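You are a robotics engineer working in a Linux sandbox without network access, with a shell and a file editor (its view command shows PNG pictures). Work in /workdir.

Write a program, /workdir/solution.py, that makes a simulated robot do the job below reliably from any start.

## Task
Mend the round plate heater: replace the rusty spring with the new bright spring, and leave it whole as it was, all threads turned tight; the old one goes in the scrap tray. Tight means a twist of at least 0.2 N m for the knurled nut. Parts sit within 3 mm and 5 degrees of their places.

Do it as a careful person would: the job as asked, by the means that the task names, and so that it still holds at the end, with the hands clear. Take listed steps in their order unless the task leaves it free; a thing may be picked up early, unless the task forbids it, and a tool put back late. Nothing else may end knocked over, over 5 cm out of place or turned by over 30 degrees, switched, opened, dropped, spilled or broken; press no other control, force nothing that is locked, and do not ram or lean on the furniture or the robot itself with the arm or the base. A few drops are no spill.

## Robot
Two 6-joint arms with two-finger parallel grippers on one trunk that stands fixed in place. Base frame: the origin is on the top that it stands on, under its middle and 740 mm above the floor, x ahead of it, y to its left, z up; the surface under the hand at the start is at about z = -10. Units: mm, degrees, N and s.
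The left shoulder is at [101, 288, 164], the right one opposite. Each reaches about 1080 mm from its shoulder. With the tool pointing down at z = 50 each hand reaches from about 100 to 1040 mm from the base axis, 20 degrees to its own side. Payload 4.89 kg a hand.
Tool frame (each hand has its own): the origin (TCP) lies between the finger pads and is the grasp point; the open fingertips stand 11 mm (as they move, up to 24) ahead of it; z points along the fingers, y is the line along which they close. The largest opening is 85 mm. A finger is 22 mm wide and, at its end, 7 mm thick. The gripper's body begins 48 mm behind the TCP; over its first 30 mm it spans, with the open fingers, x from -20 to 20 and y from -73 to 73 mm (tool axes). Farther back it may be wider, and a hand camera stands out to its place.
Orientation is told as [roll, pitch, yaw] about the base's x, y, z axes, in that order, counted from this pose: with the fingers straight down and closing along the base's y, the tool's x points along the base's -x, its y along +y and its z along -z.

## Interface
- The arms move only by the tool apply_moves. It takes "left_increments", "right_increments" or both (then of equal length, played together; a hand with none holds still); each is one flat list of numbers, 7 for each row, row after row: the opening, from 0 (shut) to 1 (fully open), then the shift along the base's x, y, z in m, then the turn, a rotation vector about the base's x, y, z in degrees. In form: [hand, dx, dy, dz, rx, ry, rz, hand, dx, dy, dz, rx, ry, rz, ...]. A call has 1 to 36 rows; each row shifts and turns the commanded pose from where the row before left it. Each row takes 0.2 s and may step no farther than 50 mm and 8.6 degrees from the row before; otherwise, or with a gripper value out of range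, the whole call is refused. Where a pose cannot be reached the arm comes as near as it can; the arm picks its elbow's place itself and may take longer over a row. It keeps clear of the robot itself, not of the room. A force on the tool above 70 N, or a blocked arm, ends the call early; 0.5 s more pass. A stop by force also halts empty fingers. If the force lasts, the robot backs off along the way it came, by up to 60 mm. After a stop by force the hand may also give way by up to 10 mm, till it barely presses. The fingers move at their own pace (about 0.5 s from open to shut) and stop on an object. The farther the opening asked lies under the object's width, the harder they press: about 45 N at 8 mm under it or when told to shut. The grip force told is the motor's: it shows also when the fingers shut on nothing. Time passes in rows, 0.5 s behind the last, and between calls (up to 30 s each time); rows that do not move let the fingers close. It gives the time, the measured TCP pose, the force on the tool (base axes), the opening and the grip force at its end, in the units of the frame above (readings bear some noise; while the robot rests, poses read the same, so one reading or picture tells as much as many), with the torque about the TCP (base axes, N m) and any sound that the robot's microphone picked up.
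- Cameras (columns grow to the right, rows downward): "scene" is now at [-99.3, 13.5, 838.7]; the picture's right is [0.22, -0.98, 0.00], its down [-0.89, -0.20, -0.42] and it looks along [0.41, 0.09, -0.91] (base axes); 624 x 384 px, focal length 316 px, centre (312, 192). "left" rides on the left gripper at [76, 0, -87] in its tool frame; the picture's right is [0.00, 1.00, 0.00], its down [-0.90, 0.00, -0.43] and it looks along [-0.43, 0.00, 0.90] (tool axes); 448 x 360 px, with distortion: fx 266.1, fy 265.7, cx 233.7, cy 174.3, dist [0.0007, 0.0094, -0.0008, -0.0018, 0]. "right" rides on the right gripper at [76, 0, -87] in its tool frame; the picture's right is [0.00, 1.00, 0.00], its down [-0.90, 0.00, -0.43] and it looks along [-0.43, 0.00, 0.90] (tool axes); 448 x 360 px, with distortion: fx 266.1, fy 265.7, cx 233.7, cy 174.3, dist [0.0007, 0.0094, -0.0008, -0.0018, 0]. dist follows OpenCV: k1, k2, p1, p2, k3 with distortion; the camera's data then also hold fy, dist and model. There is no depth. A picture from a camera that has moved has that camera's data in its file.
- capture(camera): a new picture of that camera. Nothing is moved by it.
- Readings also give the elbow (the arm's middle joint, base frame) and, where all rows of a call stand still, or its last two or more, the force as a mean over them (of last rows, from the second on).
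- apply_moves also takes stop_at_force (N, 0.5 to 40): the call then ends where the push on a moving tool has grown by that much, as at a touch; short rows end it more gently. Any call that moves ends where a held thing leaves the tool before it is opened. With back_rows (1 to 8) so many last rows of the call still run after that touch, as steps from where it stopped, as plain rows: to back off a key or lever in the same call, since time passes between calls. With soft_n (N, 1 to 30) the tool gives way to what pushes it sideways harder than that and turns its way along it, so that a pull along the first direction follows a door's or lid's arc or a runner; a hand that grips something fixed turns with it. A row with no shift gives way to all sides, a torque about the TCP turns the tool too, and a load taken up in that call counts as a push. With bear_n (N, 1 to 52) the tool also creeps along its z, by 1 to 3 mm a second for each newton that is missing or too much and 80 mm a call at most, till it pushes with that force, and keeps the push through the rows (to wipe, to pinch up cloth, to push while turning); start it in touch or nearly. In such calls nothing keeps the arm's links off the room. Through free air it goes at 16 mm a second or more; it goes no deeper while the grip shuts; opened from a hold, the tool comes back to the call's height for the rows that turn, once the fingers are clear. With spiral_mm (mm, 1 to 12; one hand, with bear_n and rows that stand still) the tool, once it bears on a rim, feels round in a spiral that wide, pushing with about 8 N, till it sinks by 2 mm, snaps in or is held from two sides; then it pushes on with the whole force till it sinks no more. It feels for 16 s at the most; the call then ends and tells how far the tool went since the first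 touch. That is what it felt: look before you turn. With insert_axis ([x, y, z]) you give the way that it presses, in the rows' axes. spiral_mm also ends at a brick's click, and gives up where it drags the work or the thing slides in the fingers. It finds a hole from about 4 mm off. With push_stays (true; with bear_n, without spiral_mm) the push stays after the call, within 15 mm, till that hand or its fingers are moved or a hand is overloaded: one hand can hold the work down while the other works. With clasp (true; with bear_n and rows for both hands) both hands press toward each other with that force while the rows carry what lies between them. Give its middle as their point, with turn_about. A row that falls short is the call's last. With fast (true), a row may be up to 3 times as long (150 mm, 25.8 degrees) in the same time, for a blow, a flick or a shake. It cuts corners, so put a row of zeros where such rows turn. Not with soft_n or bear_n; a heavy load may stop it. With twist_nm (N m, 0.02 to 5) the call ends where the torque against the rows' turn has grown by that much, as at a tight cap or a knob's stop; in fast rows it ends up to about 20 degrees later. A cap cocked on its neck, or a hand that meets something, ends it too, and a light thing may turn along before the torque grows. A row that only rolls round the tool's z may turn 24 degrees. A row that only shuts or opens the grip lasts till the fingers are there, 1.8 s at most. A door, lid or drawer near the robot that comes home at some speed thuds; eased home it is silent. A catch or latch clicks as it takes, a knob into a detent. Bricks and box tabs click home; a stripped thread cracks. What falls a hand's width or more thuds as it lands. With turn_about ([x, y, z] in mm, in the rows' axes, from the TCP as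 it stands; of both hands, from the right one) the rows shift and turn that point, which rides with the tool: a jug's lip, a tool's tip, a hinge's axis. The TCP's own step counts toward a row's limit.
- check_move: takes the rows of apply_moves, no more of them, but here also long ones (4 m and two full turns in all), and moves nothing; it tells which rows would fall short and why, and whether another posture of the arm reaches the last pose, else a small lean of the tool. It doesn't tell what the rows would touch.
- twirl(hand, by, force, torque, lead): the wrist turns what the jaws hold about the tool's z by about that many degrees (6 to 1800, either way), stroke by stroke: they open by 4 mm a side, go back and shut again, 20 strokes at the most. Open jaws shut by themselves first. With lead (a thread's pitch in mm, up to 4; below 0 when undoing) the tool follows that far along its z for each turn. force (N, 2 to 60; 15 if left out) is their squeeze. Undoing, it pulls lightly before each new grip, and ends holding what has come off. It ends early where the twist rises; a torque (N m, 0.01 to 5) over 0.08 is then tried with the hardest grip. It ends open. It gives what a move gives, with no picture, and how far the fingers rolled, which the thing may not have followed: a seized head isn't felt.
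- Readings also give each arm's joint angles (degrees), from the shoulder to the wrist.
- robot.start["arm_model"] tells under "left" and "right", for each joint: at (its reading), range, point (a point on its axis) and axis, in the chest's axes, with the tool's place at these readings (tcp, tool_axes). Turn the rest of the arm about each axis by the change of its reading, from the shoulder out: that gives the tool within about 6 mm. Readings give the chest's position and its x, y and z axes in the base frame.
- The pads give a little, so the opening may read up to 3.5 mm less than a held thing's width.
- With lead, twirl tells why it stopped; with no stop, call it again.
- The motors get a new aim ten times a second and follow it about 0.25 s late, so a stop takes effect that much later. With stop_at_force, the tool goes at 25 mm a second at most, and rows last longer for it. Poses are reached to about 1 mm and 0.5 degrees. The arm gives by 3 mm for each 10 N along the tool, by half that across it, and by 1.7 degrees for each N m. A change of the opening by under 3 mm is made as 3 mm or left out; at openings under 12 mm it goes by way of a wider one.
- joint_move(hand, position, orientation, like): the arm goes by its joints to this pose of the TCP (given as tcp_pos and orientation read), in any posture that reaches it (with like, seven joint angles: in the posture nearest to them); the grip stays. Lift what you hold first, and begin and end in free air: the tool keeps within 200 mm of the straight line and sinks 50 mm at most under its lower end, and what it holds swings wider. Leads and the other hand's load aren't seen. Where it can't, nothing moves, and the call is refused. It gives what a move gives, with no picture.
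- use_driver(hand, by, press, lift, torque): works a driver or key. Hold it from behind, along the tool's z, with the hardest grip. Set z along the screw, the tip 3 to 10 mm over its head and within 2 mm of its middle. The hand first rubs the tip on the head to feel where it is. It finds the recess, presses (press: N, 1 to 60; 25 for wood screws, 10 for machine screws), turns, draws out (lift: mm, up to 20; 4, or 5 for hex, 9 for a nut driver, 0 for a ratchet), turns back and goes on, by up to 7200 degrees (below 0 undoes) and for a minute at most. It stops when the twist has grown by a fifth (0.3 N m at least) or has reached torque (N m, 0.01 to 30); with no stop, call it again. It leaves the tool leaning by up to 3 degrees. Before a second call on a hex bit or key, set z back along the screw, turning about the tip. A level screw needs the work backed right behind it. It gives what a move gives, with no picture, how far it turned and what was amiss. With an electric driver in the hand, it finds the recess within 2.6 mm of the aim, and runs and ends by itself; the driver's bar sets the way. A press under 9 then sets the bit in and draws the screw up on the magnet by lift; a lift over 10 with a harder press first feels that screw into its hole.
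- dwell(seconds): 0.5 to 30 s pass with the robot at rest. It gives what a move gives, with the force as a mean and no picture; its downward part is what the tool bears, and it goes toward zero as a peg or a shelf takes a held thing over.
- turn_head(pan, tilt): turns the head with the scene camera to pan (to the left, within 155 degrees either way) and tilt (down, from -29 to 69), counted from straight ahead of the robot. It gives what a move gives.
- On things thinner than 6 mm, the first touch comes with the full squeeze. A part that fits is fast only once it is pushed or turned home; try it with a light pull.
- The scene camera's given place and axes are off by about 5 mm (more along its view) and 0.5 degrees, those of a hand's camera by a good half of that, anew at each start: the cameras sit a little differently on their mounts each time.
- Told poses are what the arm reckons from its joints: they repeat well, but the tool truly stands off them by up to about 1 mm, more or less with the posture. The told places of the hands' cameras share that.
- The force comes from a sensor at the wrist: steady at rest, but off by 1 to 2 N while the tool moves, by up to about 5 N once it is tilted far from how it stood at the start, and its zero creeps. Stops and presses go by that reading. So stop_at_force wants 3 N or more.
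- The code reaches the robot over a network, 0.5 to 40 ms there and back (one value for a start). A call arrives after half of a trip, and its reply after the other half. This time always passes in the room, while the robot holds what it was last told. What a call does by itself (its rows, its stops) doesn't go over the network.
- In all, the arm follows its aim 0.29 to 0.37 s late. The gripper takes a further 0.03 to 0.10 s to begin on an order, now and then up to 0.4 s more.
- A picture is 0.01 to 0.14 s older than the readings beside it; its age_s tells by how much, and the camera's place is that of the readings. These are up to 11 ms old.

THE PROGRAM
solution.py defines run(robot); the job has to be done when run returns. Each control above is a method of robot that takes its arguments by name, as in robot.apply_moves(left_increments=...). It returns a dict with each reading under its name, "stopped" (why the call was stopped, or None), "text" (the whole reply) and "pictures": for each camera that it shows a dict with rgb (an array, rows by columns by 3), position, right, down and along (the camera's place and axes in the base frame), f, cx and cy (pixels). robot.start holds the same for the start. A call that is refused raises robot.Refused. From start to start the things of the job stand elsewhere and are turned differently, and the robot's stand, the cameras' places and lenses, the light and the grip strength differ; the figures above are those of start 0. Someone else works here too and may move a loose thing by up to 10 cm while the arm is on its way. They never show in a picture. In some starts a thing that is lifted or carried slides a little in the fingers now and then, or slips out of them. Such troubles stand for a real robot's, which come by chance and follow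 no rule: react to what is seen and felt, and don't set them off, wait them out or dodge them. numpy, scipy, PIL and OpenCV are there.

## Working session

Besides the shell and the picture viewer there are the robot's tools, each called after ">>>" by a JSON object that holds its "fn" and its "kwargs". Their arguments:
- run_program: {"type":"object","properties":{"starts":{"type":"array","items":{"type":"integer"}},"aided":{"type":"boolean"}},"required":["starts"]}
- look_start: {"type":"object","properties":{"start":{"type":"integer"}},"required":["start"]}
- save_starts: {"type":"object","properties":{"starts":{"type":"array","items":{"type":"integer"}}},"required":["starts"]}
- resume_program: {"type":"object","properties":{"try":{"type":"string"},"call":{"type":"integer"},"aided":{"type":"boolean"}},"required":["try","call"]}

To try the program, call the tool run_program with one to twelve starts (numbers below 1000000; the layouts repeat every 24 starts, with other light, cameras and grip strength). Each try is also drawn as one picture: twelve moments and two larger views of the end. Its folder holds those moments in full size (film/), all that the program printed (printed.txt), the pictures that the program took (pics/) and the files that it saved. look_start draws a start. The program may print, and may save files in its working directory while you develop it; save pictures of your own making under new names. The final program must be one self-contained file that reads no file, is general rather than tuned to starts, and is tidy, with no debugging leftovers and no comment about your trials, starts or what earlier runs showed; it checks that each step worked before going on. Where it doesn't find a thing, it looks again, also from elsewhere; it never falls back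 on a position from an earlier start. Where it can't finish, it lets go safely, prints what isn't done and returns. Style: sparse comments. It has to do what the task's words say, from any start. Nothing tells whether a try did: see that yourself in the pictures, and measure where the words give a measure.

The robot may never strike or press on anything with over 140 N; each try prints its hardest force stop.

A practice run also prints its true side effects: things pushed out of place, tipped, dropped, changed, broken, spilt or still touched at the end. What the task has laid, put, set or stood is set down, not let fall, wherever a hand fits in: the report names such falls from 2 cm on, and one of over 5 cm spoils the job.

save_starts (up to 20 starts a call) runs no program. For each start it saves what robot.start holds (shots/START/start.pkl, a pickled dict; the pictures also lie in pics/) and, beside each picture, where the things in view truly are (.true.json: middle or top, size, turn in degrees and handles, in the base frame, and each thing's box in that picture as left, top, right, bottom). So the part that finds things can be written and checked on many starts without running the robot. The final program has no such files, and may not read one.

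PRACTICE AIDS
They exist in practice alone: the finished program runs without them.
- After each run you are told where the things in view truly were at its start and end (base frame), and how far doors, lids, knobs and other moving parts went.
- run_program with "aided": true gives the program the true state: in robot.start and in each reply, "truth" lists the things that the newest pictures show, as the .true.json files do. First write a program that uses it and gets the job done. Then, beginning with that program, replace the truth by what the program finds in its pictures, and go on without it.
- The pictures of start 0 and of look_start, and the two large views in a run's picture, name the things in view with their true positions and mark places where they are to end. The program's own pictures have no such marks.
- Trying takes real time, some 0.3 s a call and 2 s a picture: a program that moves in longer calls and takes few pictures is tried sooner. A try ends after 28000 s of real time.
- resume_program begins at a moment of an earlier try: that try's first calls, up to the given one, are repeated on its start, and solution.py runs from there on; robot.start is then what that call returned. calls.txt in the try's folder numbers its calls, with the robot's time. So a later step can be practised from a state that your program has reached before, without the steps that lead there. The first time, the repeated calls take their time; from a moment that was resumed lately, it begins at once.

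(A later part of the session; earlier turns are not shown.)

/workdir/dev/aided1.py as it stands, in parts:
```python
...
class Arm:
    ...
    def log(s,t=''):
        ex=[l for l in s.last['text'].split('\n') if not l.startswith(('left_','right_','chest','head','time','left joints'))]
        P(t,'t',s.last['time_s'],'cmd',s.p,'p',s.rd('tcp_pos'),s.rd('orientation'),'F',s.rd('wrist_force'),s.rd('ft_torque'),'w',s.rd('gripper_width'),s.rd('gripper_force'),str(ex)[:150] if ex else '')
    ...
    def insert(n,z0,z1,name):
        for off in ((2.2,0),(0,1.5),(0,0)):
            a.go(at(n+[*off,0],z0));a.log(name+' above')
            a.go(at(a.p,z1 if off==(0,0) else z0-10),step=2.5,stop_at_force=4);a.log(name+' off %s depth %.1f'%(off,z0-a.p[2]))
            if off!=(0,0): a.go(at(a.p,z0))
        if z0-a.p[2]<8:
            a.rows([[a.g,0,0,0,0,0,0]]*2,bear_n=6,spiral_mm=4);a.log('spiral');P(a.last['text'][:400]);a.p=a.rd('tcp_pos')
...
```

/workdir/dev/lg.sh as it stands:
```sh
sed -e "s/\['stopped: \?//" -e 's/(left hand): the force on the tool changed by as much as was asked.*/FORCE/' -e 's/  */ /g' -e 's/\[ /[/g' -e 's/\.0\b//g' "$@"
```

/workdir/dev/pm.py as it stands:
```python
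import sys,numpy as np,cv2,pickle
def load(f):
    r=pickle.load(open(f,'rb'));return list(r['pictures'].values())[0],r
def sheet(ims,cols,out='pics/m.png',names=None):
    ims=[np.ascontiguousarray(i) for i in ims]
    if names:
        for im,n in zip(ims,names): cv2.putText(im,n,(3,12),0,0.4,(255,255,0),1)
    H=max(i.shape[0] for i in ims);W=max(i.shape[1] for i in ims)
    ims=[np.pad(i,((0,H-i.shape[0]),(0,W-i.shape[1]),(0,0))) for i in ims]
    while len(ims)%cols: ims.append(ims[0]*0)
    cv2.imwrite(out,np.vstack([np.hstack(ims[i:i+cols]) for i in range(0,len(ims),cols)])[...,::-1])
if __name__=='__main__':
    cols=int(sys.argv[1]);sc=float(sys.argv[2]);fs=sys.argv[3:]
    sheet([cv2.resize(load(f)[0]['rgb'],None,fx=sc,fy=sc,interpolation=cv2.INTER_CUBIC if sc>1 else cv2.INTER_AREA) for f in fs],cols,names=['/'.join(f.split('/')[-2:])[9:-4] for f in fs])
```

View /workdir/pics/m.png

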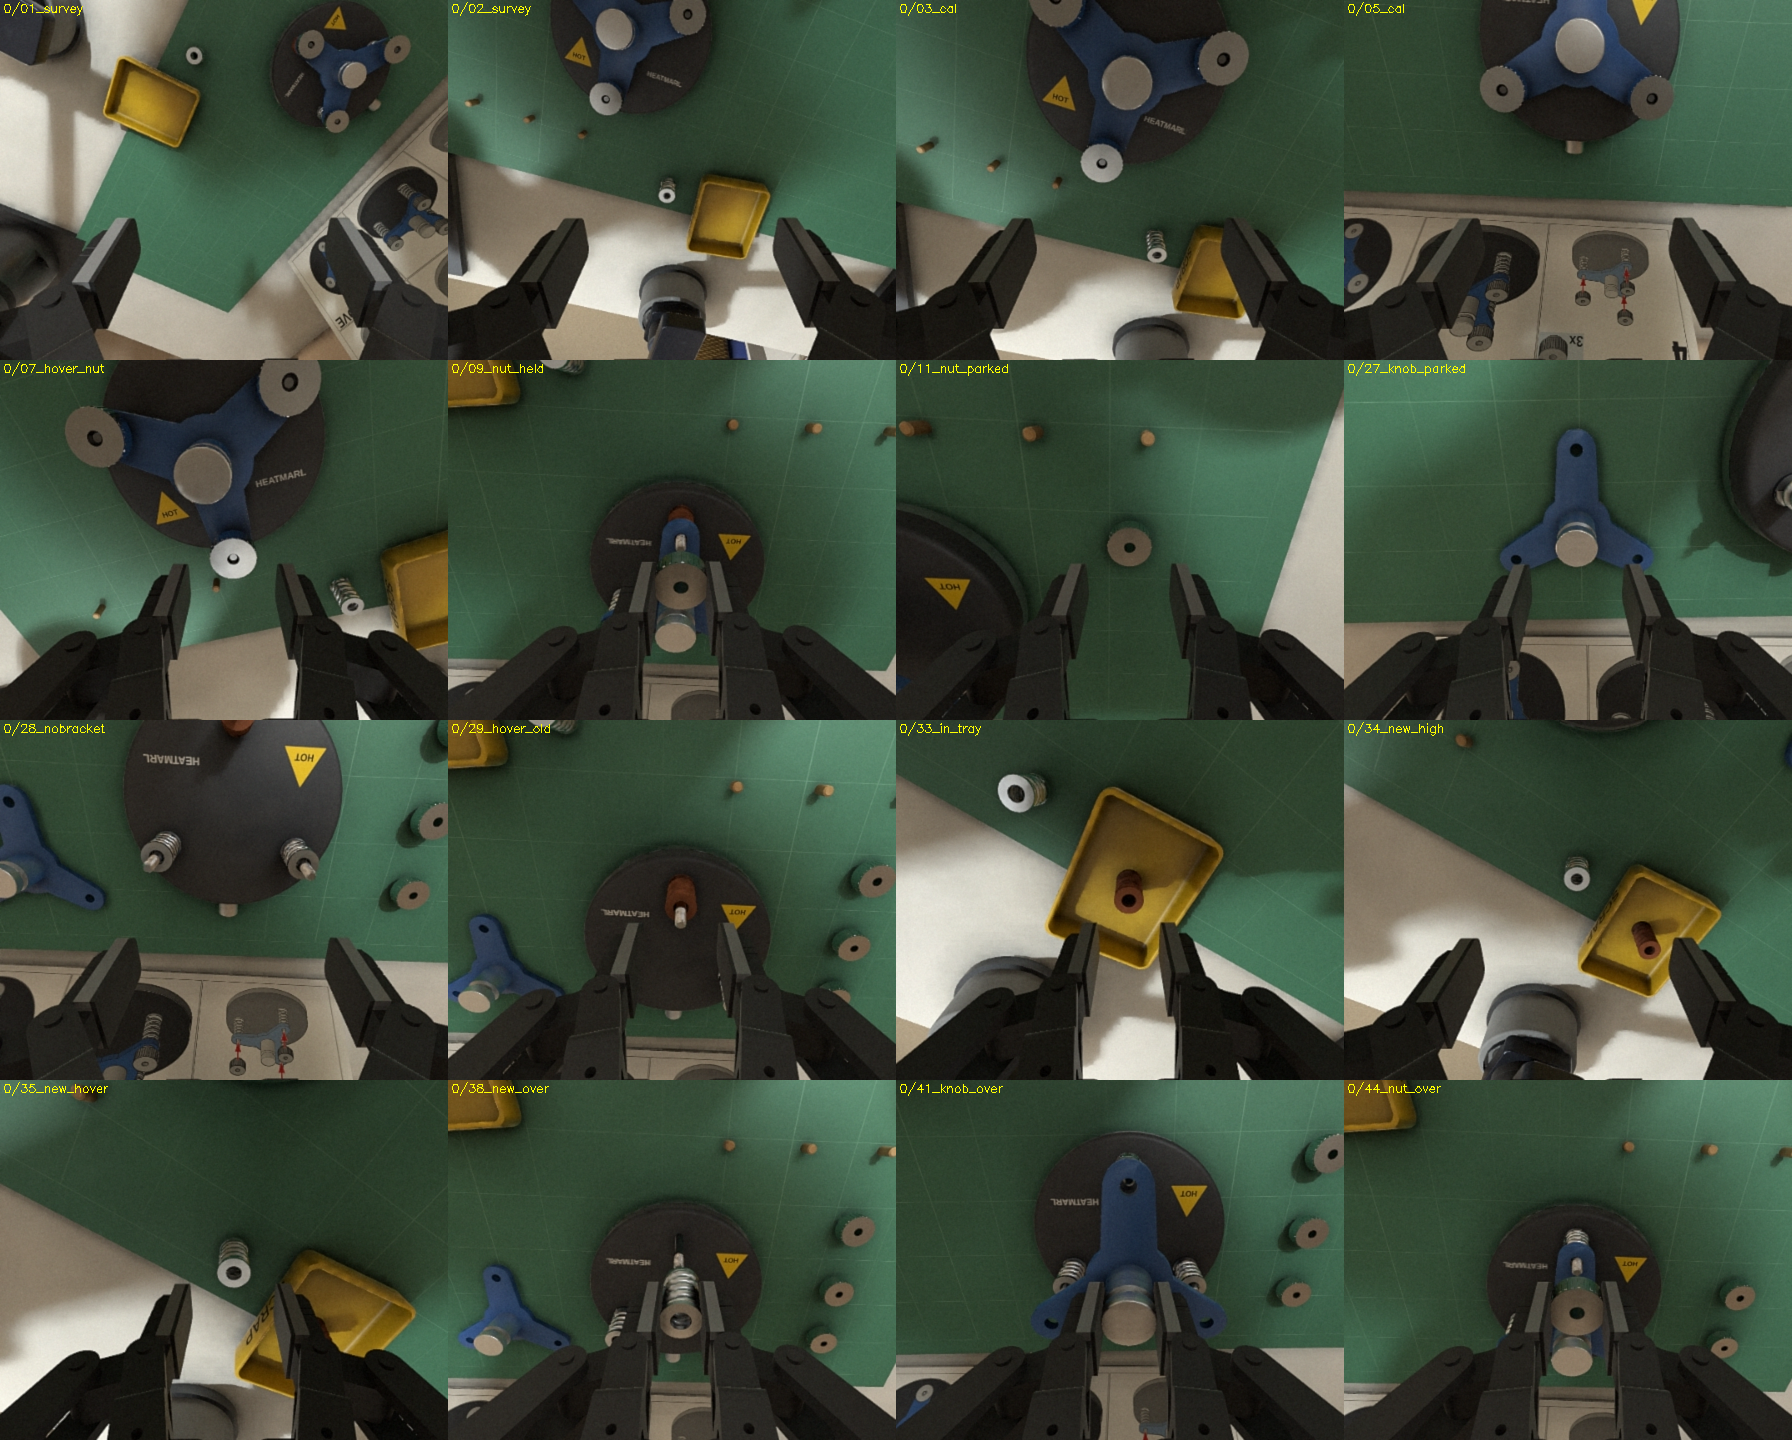

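```bash
cd /workdir && python3 dev/pm.py 4 1 runs/008_start{11,12,6,9}/p0.pkl runs/008_start{11,12,6,9}/p1.pkl runs/008_start{11,12,6,9}/p2.pkl; ls runs/009_start0/film runs/008_start9/film; python3 - <<'E'
import pickle
d=pickle.load(open('/workdir/shots/0/start.pkl','rb'))
print(d.keys())
import pprint;pprint.pprint(d['arm_model'],width=200)
E
```

```text
runs/008_start9/film:
00_0s.png
01_5s.png
02_5s.png
03_11s.png
04_11s.png
05_17s.png
06_17s.png
07_24s.png
08_24s.png
09_34s.png
10_34s.png
11_37s.png

runs/009_start0/film:
00_0s.png
01_28s.png
02_57s.png
03_82s.png
04_112s.png
05_142s.png
06_192s.png
07_237s.png
08_293s.png
09_364s.png
10_453s.png
11_540s.png
dict_keys(['stopped', 'text', 'time_s', 'left_tcp_pos', 'left_orientation', 'left_wrist_force', 'left_ft_torque', 'left_gripper_width', 'left_gripper_force', 'left_joint angles', 'left_elbow', 'right_tcp_pos', 'right_orientation', 'right_wrist_force', 'right_ft_torque', 'right_gripper_width', 'right_gripper_force', 'right_joint angles', 'right_elbow', 'chest position', 'chest axes', 'head pan, tilt', 'pictures', 'arm_model'])
{'left': {'at': [-17.19, -18.46, 0.01, 106.57, 88.1, 89.97, -17.2],
          'axis': [[0.0, 0.0, -1.0], [-0.2955, 0.9553, 0.0], [0.0, 0.0, 0.0], [-0.2955, 0.9553, 0.0], [0.2955, -0.9553, 0.0], [0.9553, 0.2955, -0.0004], [0.0002, 0.0006, 1.0]],
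          'point': [[60.0, 420.0, 0.0], [100.8, 288.2, 0.0], [100.8, 288.2, 0.0], [-66.5, 373.6, 403.2], [307.8, 489.3, 416.1], [345.4, 368.0, 416.1], [440.9, 397.5, 316.0]],
          'range': [[-170.0, 170.0], [-95.0, 112.0], [0.0, 0.0], [2.0, 164.0], [-66.0, 273.0], [-170.0, 170.0], [-175.0, 175.0]],
          'slides': [False, False, False, False, False, False, False],
          'tcp': [440.8, 397.4, 174.0],
          'tool_axes': [[-1.0, 0.0001, 0.0002], [0.0001, 1.0, -0.0006], [-0.0002, -0.0006, -1.0]]},
 'right': {'at': [18.03, 19.47, 0.0, 80.71, 100.24, 90.0, 18.02],
           'axis': [[0.0, 0.0, 1.0], [-0.3096, 0.9509, 0.0], [0.0, 0.0, 0.0], [-0.3096, 0.9509, 0.0], [0.3096, -0.9509, 0.0], [-0.9509, -0.3096, -0.0009], [0.0008, 0.0003, -1.0]],
           'point': [[60.0, -420.0, 0.0], [17.3, -288.8, 0.0], [17.3, -288.8, 0.0], [192.6, -369.5, 400.7], [559.4, -250.0, 331.4], [520.1, -129.3, 331.4], [615.3, -98.3, 231.5]],
           'range': [[-170.0, 170.0], [-95.0, 112.0], [0.0, 0.0], [2.0, 164.0], [-66.0, 273.0], [-170.0, 170.0], [-175.0, 175.0]],
           'slides': [False, False, False, False, False, False, False],
           'tcp': [615.4, -98.2, 89.4],
           'tool_axes': [[-1.0, -0.0003, -0.0008], [-0.0003, 1.0, 0.0003], [0.0008, 0.0003, -1.0]]}}
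```

View /workdir/pics/m.png

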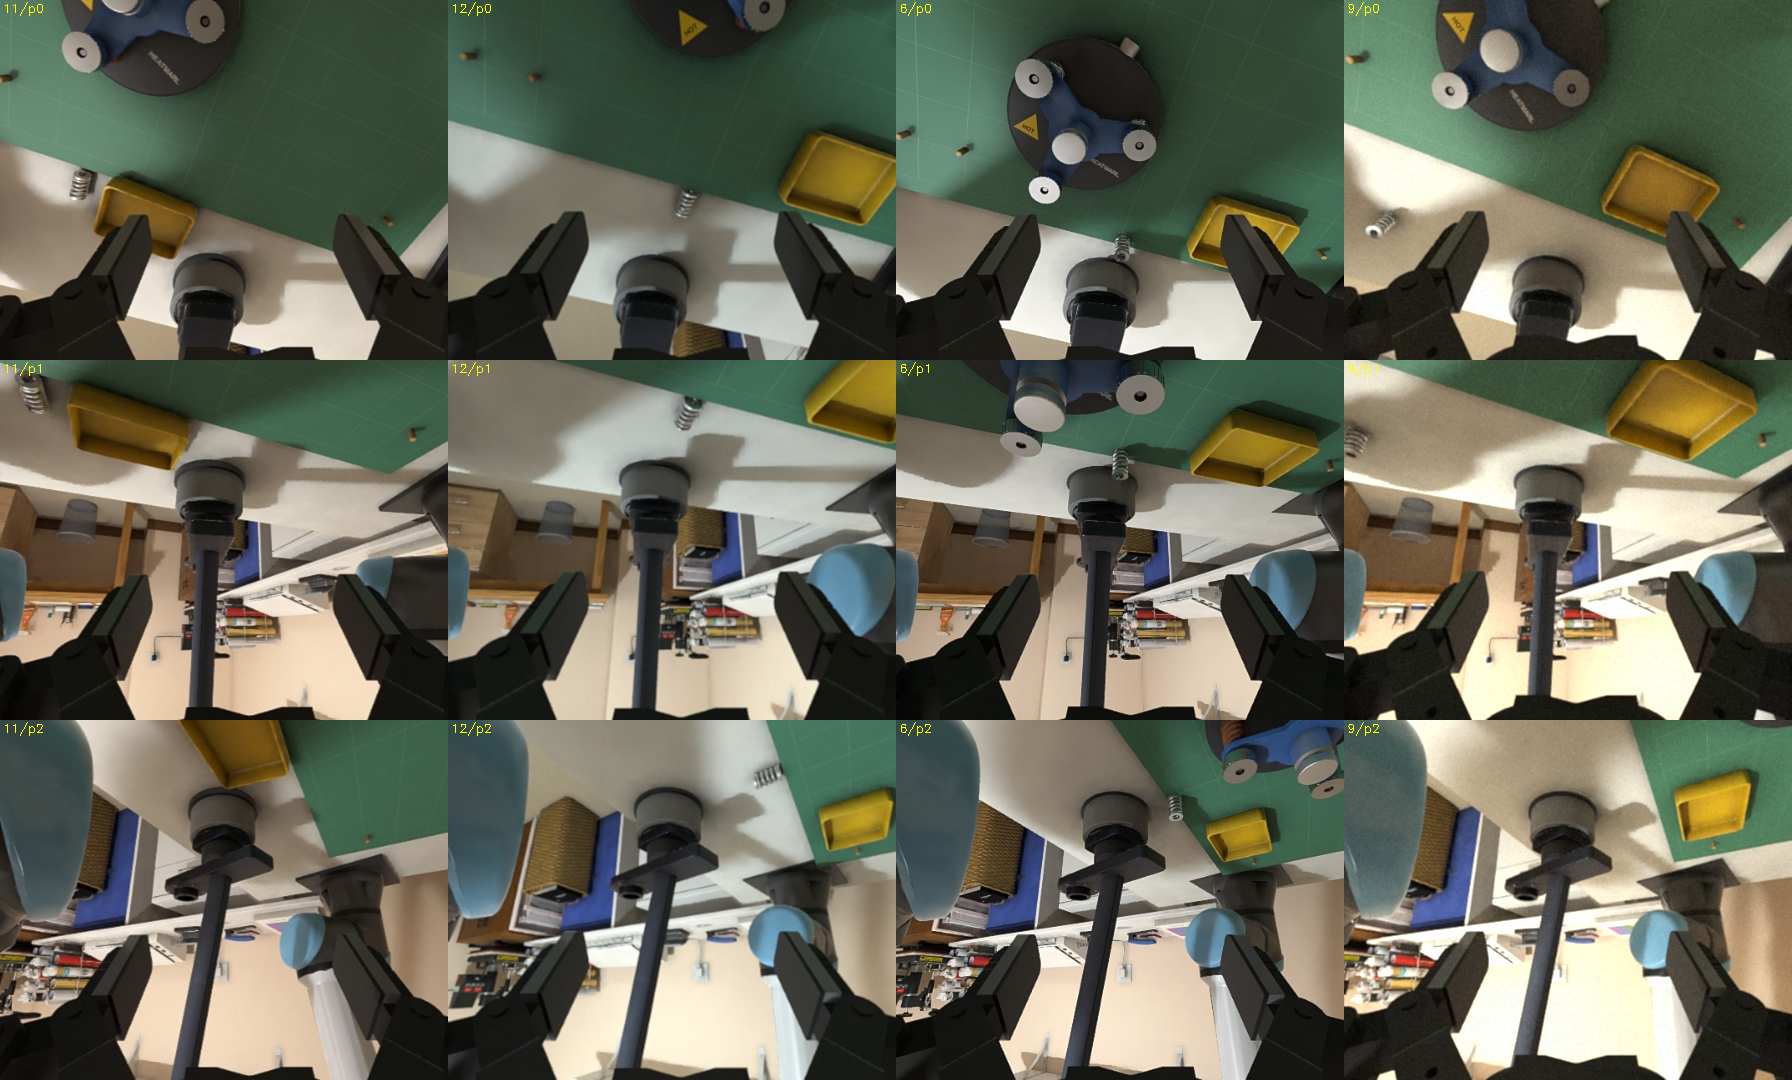

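View /workdir/runs/009_start0/film.png

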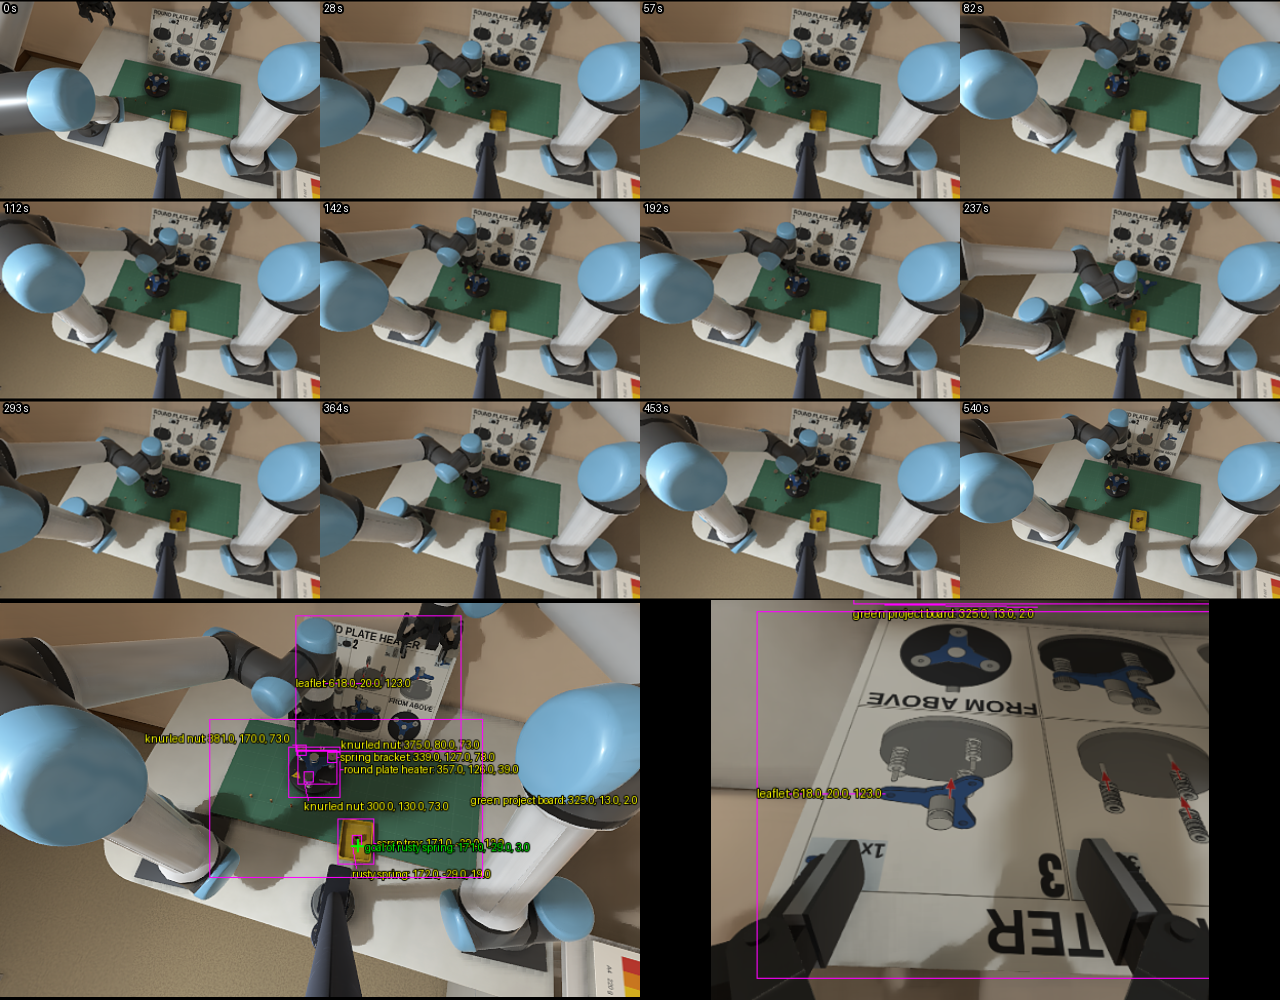

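```bash
cd /workdir && head -24 runs/008_start11/printed.txt | cut -c1-150; grep -a "fall short\|in reach" runs/008_start{9,6}/printed.txt | cut -c1-700; grep -v '^   ' runs/009_start0/log.txt | grep -v '^undo' | bash dev/lg.sh | cut -c1-170 | tail -75
```

```text
T0 8960.521659612656
 t 4.6 p [350.3  99.8 200. ] [0.  0.1 0. ] F [ 0.  -0.1  0.4] [0.03 0.   0.01] w 85.1 0.0 j [ 29.7  -7.3   0.  118.7 111.4  90.   29.7] stop None
[0, 0, 0] [350.3  99.8 200.3] [0. 0. 0.] 5.5
[0.2, 0, 0] [350.3  99.8 200.2] [0. 0. 0.] 6.4
[0.2, 0, 0] [350.3  99.8 200.2] [0. 0. 0.] 7.3
[0.2, 0, 0] [351.1  99.8 200.2] [0. 0. 0.] 8.2
[0.2, 0, 0] [351.1  99.8 200.2] [0. 0. 0.] 9.1
[-0.2, 0, 0] [351.1  99.8 200.2] [0. 0. 0.] 10.0
[-0.2, 0, 0] [351.1  99.8 200.2] [0. 0. 0.] 10.9
[-0.2, 0, 0] [350.   99.9 200.5] [0. 0. 0.] 11.8
[0, 0.3, 0] [350.   99.9 200.5] [0. 0. 0.] 12.7
[0, 0.3, 0] [350.2 100.8 200.3] [0. 0. 0.] 13.6
[0, -0.3, 0] [350.2 100.8 200.2] [0. 0. 0.] 14.5
[0, -0.3, 0] [350.3  99.7 200.1] [0. 0. 0.] 15.4
[0, 0, 0.3] [350.3  99.7 200.2] [0. 0. 0.] 16.3
[0, 0, 0.3] [350.1  99.8 201.2] [0. 0. 0.] 17.2
[0, 0, -0.3] [350.1  99.8 201.1] [0. 0. 0.] 18.1
[0, 0, -0.3] [350.1  99.8 200.1] [0. 0. 0.] 19.0
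[0, 0, -20] [350.5  99.6 180.3] [0. 0. 0.] 19.9
[0, 0, 20] [350.4 100.5 199.9] [0. 0. 0.] 20.8
[0, 0, -20] [350.7 100.3 180.6] [0. 0. 0.] 21.7
[0, 0, 20] [350.2 100.2 200. ] [0. 0. 0.] 22.6
 t 24.7 p [350.3 100.  199.8] [  -0.2   -0.1 -168.3] F [-0.1 -0.5 -0.4] [ 0.08 -0.02 -0.01] w 85.1 0.1 j [  29.7   -7.2    0.   118.7  111.3   90.1 -1
ref row 1 steps farther than a row can; nothing moved
runs/008_start9/printed.txt:{'stopped': None, 'text': "left hand would fall short: row 3 (row 3: the arm would meet the robot's body; short by 22.0 mm and 0.0 degrees; no clear posture reaches the last pose from here; it does with the tool turned by [-11.0, 11.0, 0.0] degrees about the base axes)", 'left hand would fall short': "row 3 (row 3: the arm would meet the robot's body; short by 22.0 mm and 0.0 degrees; no clear posture reaches the last pose from here; it does with the tool turned by [-11.0, 11.0, 0.0] degrees about the base axes)"} 0.08833932876586914
runs/008_start9/printed.txt:{'stopped': None, 'text': 'every row is in reach', 'every row is in reach': ''} 0.09607601165771484
runs/008_start9/printed.txt:{'stopped': None, 'text': "left hand would fall short: row 3 (row 3: the arm would meet the robot's body; short by 55.0 mm and 0.0 degrees; no clear posture reaches the last pose from here; it does with the tool turned by [11.0, 11.0, 0.0] degrees about the base axes)", 'left hand would fall short': "row 3 (row 3: the arm would meet the robot's body; short by 55.0 mm and 0.0 degrees; no clear posture reaches the last pose from here; it does with the tool turned by [11.0, 11.0, 0.0] degrees about the base axes)"} 0.10545682907104492
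runs/008_start9/printed.txt:{'stopped': None, 'text': "left hand would fall short: row 3 (row 3: the arm would meet the robot's body; short by 31.0 mm and 0.0 degrees; no clear posture reaches the last pose from here; it does with the tool turned by [11.0, 11.0, 0.0] degrees about the base axes)", 'left hand would fall short': "row 3 (row 3: the arm would meet the robot's body; short by 31.0 mm and 0.0 degrees; no clear posture reaches the last pose from here; it does with the tool turned by [11.0, 11.0, 0.0] degrees about the base axes)"} 0.1173856258392334
runs/008_start6/printed.txt:{'stopped': None, 'text': "left hand would fall short: row 3 (row 3: the arm would meet the robot's body; short by 25.0 mm and 0.0 degrees; no clear posture reaches the last pose from here; it does with the tool turned by [-11.0, 11.0, 0.0] degrees about the base axes)", 'left hand would fall short': "row 3 (row 3: the arm would meet the robot's body; short by 25.0 mm and 0.0 degrees; no clear posture reaches the last pose from here; it does with the tool turned by [-11.0, 11.0, 0.0] degrees about the base axes)"} 0.12883925437927246
runs/008_start6/printed.txt:{'stopped': None, 'text': 'every row is in reach', 'every row is in reach': ''} 0.13538885116577148
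runs/008_start6/printed.txt:{'stopped': None, 'text': "left hand would fall short: row 3 (row 3: the arm would meet the robot's body; short by 49.0 mm and 0.0 degrees; no clear posture reaches the last pose from here; it does with the tool turned by [11.0, 11.0, 0.0] degrees about the base axes)", 'left hand would fall short': "row 3 (row 3: the arm would meet the robot's body; short by 49.0 mm and 0.0 degrees; no clear posture reaches the last pose from here; it does with the tool turned by [11.0, 11.0, 0.0] degrees about the base axes)"} 0.13164138793945312
runs/008_start6/printed.txt:{'stopped': None, 'text': "left hand would fall short: row 3 (row 3: the arm would meet the robot's body; short by 31.0 mm and 0.0 degrees; no clear posture reaches the last pose from here; it does with the tool turned by [11.0, 11.0, 0.0] degrees about the base axes)", 'left hand would fall short': "row 3 (row 3: the arm would meet the robot's body; short by 31.0 mm and 0.0 degrees; no clear posture reaches the last pose from here; it does with the tool turned by [11.0, 11.0, 0.0] degrees about the base axes)"} 0.13029026985168457
do t 351.7 cmd [300.43 129.76 90.1 ] p [300.4 129.8 90.1] [0. 0. 7.8] F [0.7 0.4 0.1] [-0.03 -0.02 -0.26] w 24.4 16.8 ['stopped in row 9 (left hand): the torque grew by t
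hard t 352.6 cmd [300.43 129.76 90.1 ] p [300.3 129.8 90.1] [0. -0.1 8.2] F [1.6 -0.8 0.2] [0.16 0.13 -0.21] w 24.4 42.3 
step t 353.8 cmd [300.43 129.76 90.1 ] p [300.3 129.8 90.1] [0. -0.1 6.4] F [-0.3 0.5 1.4] [0. 0.08 0.02] w 24.4 41.4 
step t 355.1 cmd [300.43 129.76 90.1 ] p [300.4 129.8 90.1] [0. -0.1 4.5] F [0.1 0. -0.3] [-0.1 -0.02 0.11] w 23.9 40.6 
step t 356.3 cmd [300.43 129.76 90.1 ] p [300.4 129.8 90.1] [0. -0.1 3. ] F [0.6 -0.7 0. ] [-0.07 0.12 0.3 ] w 23.9 40.8 
step t 357.5 cmd [300.43 129.76 90.1 ] p [300.5 129.8 90.1] [0. -0.1 0.9] F [-0.2 -0.6 0.7] [0.24 -0.08 0.32] w 23.9 40.9 
step t 358.8 cmd [300.43 129.76 90.1 ] p [300.5 129.8 90.1] [0.1 -0.2 -1.2] F [0. -2. -0.2] [0.2 -0.07 0.28] w 23.9 40.7 
step t 360 cmd [300.43 129.76 90.1 ] p [300.5 129.8 90.1] [0.1 -0.2 -3. ] F [0.3 -1.3 0. ] [0.11 -0.02 0.29] w 23.9 40.6 
step t 361.3 cmd [300.43 129.76 90.1 ] p [300.5 129.9 90.1] [0.1 -0.3 -4.9] F [0.8 -1.8 0.2] [0.13 -0.03 0.25] w 24.4 41.5 
step t 362.5 cmd [300.43 129.76 90.1 ] p [300.5 129.9 90.1] [0. -0.1 -6.8] F [-1.1 -0.1 1. ] [0.07 -0.05 0.58] w 24.4 41.5 
nut t 369.1 cmd [362.33 276.67 26. ] p [361.8 276.2 26.5] [0. -0.1 0.6] F [0.1 -0.6 -0.1] [0.03 0.03 0.03] w 23.9 17.6 
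nut above t 372.2 cmd [377.81 80.17 111. ] p [377.9 80.1 111. ] [0. -0.1 0.6] F [0.1 -0.4 0.1] [0.03 0.01 0.01] w 23.9 17.3 
nut off (2.2, 0) depth 5.3 t 373.6 cmd [377.81 80.17 105.7 ] p [378.1 79.9 105.7] [0.1 -0.1 0.6] F [0.1 -0.2 0.6] [-0.01 0.02 0.05] w 23.9 17.8 ["stopped in row 4 FORCE
nut above t 375.3 cmd [375.61 81.67 111. ] p [375.9 81.3 111.3] [0. -0.1 0.6] F [0.4 -0.8 -0.3] [0.1 0.06 0. ] w 23.9 17.5 
nut off (0, 1.5) depth 5.3 t 376.7 cmd [375.61 81.67 105.7 ] p [375.6 81.6 105.7] [0. -0.1 0.6] F [0.9 -0.7 0.4] [0.06 0.11 0. ] w 23.9 17.8 ["stopped in row 4 FORCE
nut above t 378.4 cmd [375.61 80.17 111. ] p [375.8 80.6 110.5] [0.1 -0.1 0.6] F [0.3 -0.3 -0.7] [0.04 0.04 0.01] w 23.9 18 
nut off (0, 0) depth 5.3 t 379.8 cmd [375.61 80.17 105.7 ] p [375.8 79.7 105.7] [0.1 -0.1 0.6] F [0.5 -0.5 0.3] [0.05 0.05 0.03] w 23.9 17.5 ["stopped in row 5 FORCE
spiral t 383.8 cmd [375.61 80.17 97.9 ] p [374.8 80.4 97.9] [-0.1 0.1 0.5] F [0.4 -0.3 1. ] [0.01 0.05 0.02] w 23.9 18.1 ['the left tool went since the first touch: [-1.2
time_s: 383.8
left_tcp_pos: [374.8, 80.4, 97.9]
left_orientation: [-0.1, 0.1, 0.5]
left_wrist_force: [0.4, -0.3, 1]
left_mean force: [-0.5, -0.33, 3.95]
left_ft_torque: [0.01, 0.05, 0.02]
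left_gripper_width: 23.9
left_gripper_force: 18.1
left_joint angles: [30.3, 5.2, 0, 123.8, 129.1, 89.9, 30.8]
left_elbow: [90, 393.9, 586.9]
right_tcp_pos: [615.1, -98.3, 253.3]
right_orientation: [0, 0
do t 390.8 cmd [374.8 80.4 96.97] p [374. 80. 97.1] [0. -0.2 161.9] F [-2. -0.1 1.1] [0.05 0.13 0.05] w 23.9 17.5 
do t 399.1 cmd [374.8 80.4 96.03] p [374.5 79.8 95.6] [0.2 0. 161.6] F [-1. -4.6 -0.2] [0.07 0.15 0.05] w 26 16.3 
do t 408.1 cmd [374.8 80.4 95.1] p [374.2 80. 93.9] [0.1 -0.2 161.4] F [-2.5 -1.1 1.1] [0.06 0.03 0.05] w 23.9 15.9 
do t 416.4 cmd [374.8 80.4 93.17] p [374.7 79.9 92.6] [0.2 0. 161.5] F [0.8 -4.3 0.3] [0.12 0.02 0.06] w 26 16.9 
do t 425.4 cmd [374.8 80.4 91.27] p [374.4 79.8 91.3] [-0.1 -0.2 161.7] F [0.4 -0.1 0.8] [0.05 0.08 0.06] w 24.4 16.8 
do t 434.5 cmd [374.8 80.4 90.33] p [374.3 80.2 90.1] [0.1 -0.1 161.6] F [-2.1 -0.6 1.1] [0.04 0.14 0.03] w 25.5 16.9 
do t 441.5 cmd [374.8 80.4 89.3] p [374.9 80. 89.3] [0. 0.1 5.4] F [0.6 -0.2 0.5] [0.01 0.05 -0.14] w 23.9 10 ['stopped in row 9 (left hand): the torque grew by the amoun
twirl t 452.9 cmd [374.8 80.4 89.3] p [375. 80. 89.4] [0. 0.1 1.1] F [0.5 -0.1 0. ] [0.03 0.08 0.02] w 35.6 0.2 ['fingers rolled: 0', 'strokes: 2', 'stopped: the twist at
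time_s: 452.9
left_tcp_pos: [375, 80, 89.4]
left_orientation: [0, 0.1, 1.1]
left_wrist_force: [0.5, -0.1, 0]
left_mean force: [0.39, -0.06, -0.05]
left_ft_torque: [0.03, 0.08, 0.02]
left_gripper_width: 35.6
left_gripper_force: 0.2
left_joint angles: [30.4, 6.2, 0, 124.3, 130.5, 89.9, 31.4]
nut t 459.6 cmd [422.33 276.67 26. ] p [422.6 276.2 26.1] [-0.1 0.1 0.1] F [0.6 0.1 0.7] [-0.04 0.08 0.03] w 23.9 17.7 
nut above t 462.4 cmd [383.17 170.07 111. ] p [383.4 169.9 110.9] [0. 0.1 0.1] F [0.5 -0.5 -0.3] [0.06 0.08 0.04] w 23.9 17.6 
nut off (2.2, 0) depth 5.5 t 463.8 cmd [383.17 170.07 105.5 ] p [383.2 170.3 105.5] [0. 0.1 0.1] F [1.1 -0.2 0.6] [0.03 0.14 0.04] w 23.9 17.2 ["stopped in row 4 FORCE
nut above t 465.5 cmd [380.97 171.57 111. ] p [381.4 171.3 111.4] [0. 0.1 0.1] F [0.6 -0.2 -1. ] [0.02 0.07 0.01] w 23.9 18.2 
nut off (0, 1.5) depth 5.4 t 466.9 cmd [380.97 171.57 105.6 ] p [381.5 171.3 105.6] [0. 0.1 0.1] F [0.5 -0.2 0.7] [0. 0.03 0.03] w 23.9 17.9 ["stopped in row 4 FORCE
nut above t 468.6 cmd [380.97 170.07 111. ] p [381.5 170.1 111.1] [0. 0.1 0.1] F [0.4 -0.4 -0.8] [0.04 0.05 0. ] w 23.9 17.7 
nut off (0, 0) depth 6.1 t 470 cmd [380.97 170.07 104.9 ] p [380.7 170.2 104.9] [0. 0.2 0.1] F [-0.8 -0.4 0.4] [0.06 0.03 0.01] w 23.9 17.9 ["stopped in row 4 FORCE
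spiral t 473.8 cmd [380.97 170.07 97.6 ] p [380.2 169.8 97.6] [0. 0.1 0.1] F [0.8 -0.3 0.4] [0.04 0.1 0.04] w 23.9 17.9 ['the left tool went since the first touch: [-0.3,
time_s: 473.8
left_tcp_pos: [380.2, 169.8, 97.6]
left_orientation: [0, 0.1, 0.1]
left_wrist_force: [0.8, -0.3, 0.4]
left_mean force: [-2.11, 0.25, 4.16]
left_ft_torque: [0.04, 0.1, 0.04]
left_gripper_width: 23.9
left_gripper_force: 17.9
left_joint angles: [18.7, -2.6, 0, 132, 129.3, 90, 18.8]
left_elbow: [40, 419.8, 588.9]
right_tcp_pos: [615.1, -98.3, 253.3]
right_orientation: [0, 0
do t 480.8 cmd [380.2 169.8 96.67] p [381.8 169.7 96.8] [0. 0.2 173. ] F [6.5 0.6 1.2] [-0.06 -0.07 0.04] w 23.9 16.9 
do t 489.9 cmd [380.7 169.8 95.73] p [380.6 169.9 95.6] [0.2 0. 173. ] F [0. 0.8 3. ] [0.02 0.01 0.03] w 26 18 
do t 498.5 cmd [380.7 169.8 93.77] p [380.5 169.9 93.9] [0. 0. 173.5] F [0.9 0. 0.4] [0.06 0.15 0.03] w 23.9 16.8 
do t 506.6 cmd [380.7 169.8 92.83] p [380.6 169.9 92.7] [0.1 0. 173.1] F [0.5 1. 2.8] [-0.01 0.13 0.03] w 26 17 
do t 515.1 cmd [380.7 169.8 90.87] p [380.4 170. 90.9] [0. -0.1 173.1] F [0.4 0.3 0. ] [-0.01 0.08 0.02] w 23.9 17.1 
do t 523.5 cmd [380.7 169.8 89.93] p [380.5 170.2 89.8] [0.1 0. 173.4] F [0.8 0. -0.4] [0.03 0.1 0.06] w 26 16.6 
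do t 530.8 cmd [380.7 169.8 88.7] p [380.6 170. 88.7] [-0.2 -0.1 6.4] F [0.3 -1.9 0. ] [0.01 0.08 -0.03] w 23.9 10.9 ['stopped in row 9 (left hand): the torque grew by th
slow t 535.2 cmd [380.7 169.8 88.8] p [380.8 170. 88.8] [-0.2 0. -3.3] F [-0.1 0. 0. ] [0.07 -0.12 0.17] w 23.9 40.7 ['stopped in row 9 (left hand): the torque grew by th
```

```bash
cd /workdir && python3 - <<'E'
import sys;sys.path.insert(0,'dev')
from pm import *
import glob
for s in (0,2,7,8):
    o=[]
    for n in ('03','22','42','46','47','51','52','56','57','58'):
        f=glob.glob(f'runs/009_start{s}/{n}_*')[0]
        p,r=load(f)
        h=[t for t in r['truth'] if t['name'].startswith('round')]
        o.append((f.split('/')[-1][:-4],h[0]['centre'][:2],h[0]['yaw']) if h else None)
    print(s,o)
E
tail -c 1500 runs/009_start0/printed.txt; ls runs/009_start0 | grep -v pkl
```

```text
0 [('03_cal', [357.0, 126.0], -93.0), ('22_nonuts', [358.0, 126.0], -93.0), ('42_knob_in', [358.0, 126.0], -93.0), ('46_nut_down', [357.0, 126.0], -93.0), ('47_nut_tight', [357.0, 126.0], -93.0), ('51_nut_down', [357.0, 126.0], -94.0), ('52_nut_tight', [357.0, 126.0], -94.0), ('56_nut_down', [357.0, 126.0], -94.0), ('57_nut_tight', [357.0, 126.0], -94.0), ('58_end', [357.0, 126.0], -94.0)]
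2 [('03_cal', [387.0, 27.0], -137.0), ('22_nonuts', [387.0, 28.0], -137.0), ('42_knob_in', [387.0, 28.0], -137.0), ('46_nut_down', [388.0, 28.0], -137.0), ('47_nut_tight', [388.0, 28.0], -137.0), ('51_nut_down', [387.0, 27.0], -137.0), ('52_nut_tight', [387.0, 27.0], -137.0), ('56_nut_down', [388.0, 28.0], -136.0), ('57_nut_tight', [388.0, 28.0], -136.0), ('58_end', [388.0, 28.0], -136.0)]
7 [('03_cal', [378.0, 75.0], -88.0), ('22_nonuts', [379.0, 75.0], -88.0), ('42_knob_in', [379.0, 75.0], -88.0), ('46_nut_down', [378.0, 75.0], -88.0), ('47_nut_tight', [378.0, 75.0], -88.0), ('51_nut_down', [378.0, 75.0], -88.0), ('52_nut_tight', [378.0, 75.0], -88.0), ('56_nut_down', [378.0, 75.0], -88.0), ('57_nut_tight', [378.0, 76.0], -88.0), ('58_end', [378.0, 76.0], -88.0)]
8 [('03_cal', [293.0, 84.0], -101.0), ('22_nonuts', [293.0, 84.0], -101.0), ('42_knob_in', [293.0, 84.0], -101.0), ('46_nut_down', [292.0, 84.0], -101.0), ('47_nut_tight', [292.0, 84.0], -101.0), ('51_nut_down', [292.0, 83.0], -102.0), ('52_nut_tight', [292.0, 83.0], -102.0), ('56_nut_down', [293.0, 84.0], -101.0), ('57_nut_tight', [293.0, 84.0], -101.0), ('58_end', [293.0, 84.0], -101.0)]
real 1403.9677867889404
calls.txt
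film
film.png
log.txt
pics
printed.txt
solution.py
```

```bash
cd /workdir && python3 - <<'E'
import re
for s in (0,2,3,5,7,8,10,16,21,23):
    L=open(f'runs/009_start{s}/log.txt').read().split('\n');o=[]
    for l in L:
        if l.startswith(('hard','step','slow','twirl')) or (l.startswith('do') and 'stopped' in l):
            a=re.findall(r'\[([-\d. e]+)\]',l);A=[list(map(float,x.split())) for x in a]
            w=re.search(r' w ([\d.]+) ([\d.]+)',l)
            o.append('%s(%.0f %.2f w%s)'%(l[:2],A[2][2],A[4][2],w.group(1)))
    print(s,' '.join(o))
E
grep -a "twist at" runs/009_start*/log.txt | cut -c1-420 | grep -v cmd | head -5
```

```text
0 do(8 -0.26 w24.4) ha(8 -0.21 w24.4) st(6 0.02 w24.4) st(4 0.11 w23.9) st(3 0.30 w23.9) st(1 0.32 w23.9) st(-1 0.28 w23.9) st(-3 0.29 w23.9) st(-5 0.25 w24.4) st(-7 0.58 w24.4) do(5 -0.14 w23.9) tw(1 0.02 w35.6) do(6 -0.03 w23.9) sl(-3 0.17 w23.9)
2 do(13 -0.18 w23.9) ha(13 -0.16 w23.9) st(12 0.25 w23.9) st(10 0.19 w23.9) st(8 0.32 w23.9) st(6 0.36 w23.9) st(4 0.38 w23.9) st(2 0.23 w23.9) st(0 0.23 w23.9) st(-2 0.24 w23.9) do(-36 -0.20 w23.9) tw(-42 0.02 w35.6) do(5 -0.26 w23.9) sl(4 -0.24 w23.9)
3 do(6 -0.23 w24.4) ha(8 -0.26 w24.9) st(6 -0.02 w24.4) st(4 0.12 w24.0) st(2 0.31 w24.0) st(0 0.28 w24.0) st(-2 0.30 w24.0) st(-3 0.52 w24.0) st(-5 0.69 w24.4) do(10 -0.20 w24.0) tw(-2 -0.01 w36.1) do(4 -0.27 w24.0) sl(-2 -0.24 w24.0)
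5 ha(142 0.03 w0.0) st(140 0.01 w0.0) st(138 0.03 w0.0) st(136 -0.01 w0.0) st(134 0.00 w0.0) st(134 0.00 w0.0) st(134 -0.01 w0.0) st(134 0.01 w0.0) st(133 -0.02 w0.0) tw(143 0.00 w0.0) sl(141 0.02 w0.0)
7 do(4 0.00 w24.4) ha(6 0.05 w24.4) st(4 0.17 w24.4) st(2 0.10 w24.4) st(0 0.11 w24.4) st(-2 0.24 w24.4) st(-4 0.53 w24.4) st(-5 0.48 w24.4) st(-7 0.37 w24.4) st(-9 0.59 w24.4) do(-1 -0.02 w25.6) tw(-43 0.00 w38.0) do(2 -0.04 w24.0) sl(2 -0.39 w24.0)
8 do(-36 -0.24 w23.9) ha(-35 -0.24 w23.9) st(-36 0.25 w23.9) st(-38 0.38 w23.9) st(-40 0.25 w23.9) st(-42 0.42 w23.9) st(-44 0.49 w23.9) st(-47 0.10 w23.9) st(-49 -0.06 w23.9) st(-50 0.33 w23.9) do(4 0.03 w24.8) tw(-1 0.03 w36.9) do(-16 0.06 w24.5) sl(-20 -0.09 w23.9)
10 ha(144 -0.03 w0.0) st(142 -0.01 w0.0) st(140 -0.01 w0.0) st(138 -0.01 w0.0) st(136 -0.04 w0.0) st(136 -0.03 w0.0) st(136 -0.04 w0.0) st(136 -0.03 w0.0) st(136 -0.02 w0.0) tw(158 0.00 w0.0) sl(145 -0.03 w0.0)
16 do(6 -0.27 w24.4) ha(7 -0.26 w24.4) st(6 0.19 w24.1) st(4 0.28 w24.1) st(2 0.28 w24.1) st(0 0.26 w24.1) st(-2 0.37 w24.1) st(-4 0.53 w24.4) st(-6 0.62 w24.4) do(-57 -0.01 w24.9) tw(-66 0.00 w36.8) do(-16 0.03 w24.4) sl(-17 0.03 w24.4)
21 do(-72 -0.13 w25.2) ha(-72 -0.03 w25.2) st(-74 0.03 w25.2) st(-76 0.00 w25.2) st(-78 0.01 w25.2) st(-80 0.02 w25.2) st(-81 0.02 w25.2) st(-83 0.02 w25.2) st(-85 0.02 w25.2) st(-87 -0.01 w25.2) do(3 0.07 w24.7) tw(3 0.00 w35.6) do(3 -0.22 w23.9) sl(2 -0.39 w23.9)
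23 do(6 -0.32 w23.9) ha(6 -0.16 w23.9) st(5 0.20 w23.9) st(3 0.23 w23.9) st(1 0.45 w23.9) st(-1 0.48 w23.9) st(-3 0.37 w23.9) st(-4 0.50 w24.4) st(-6 0.55 w24.4) st(-8 0.40 w24.4) do(-6 0.03 w24.4) tw(-15 -0.02 w36.4) do(3 0.04 w24.4) sl(-2 0.00 w24.4)
```

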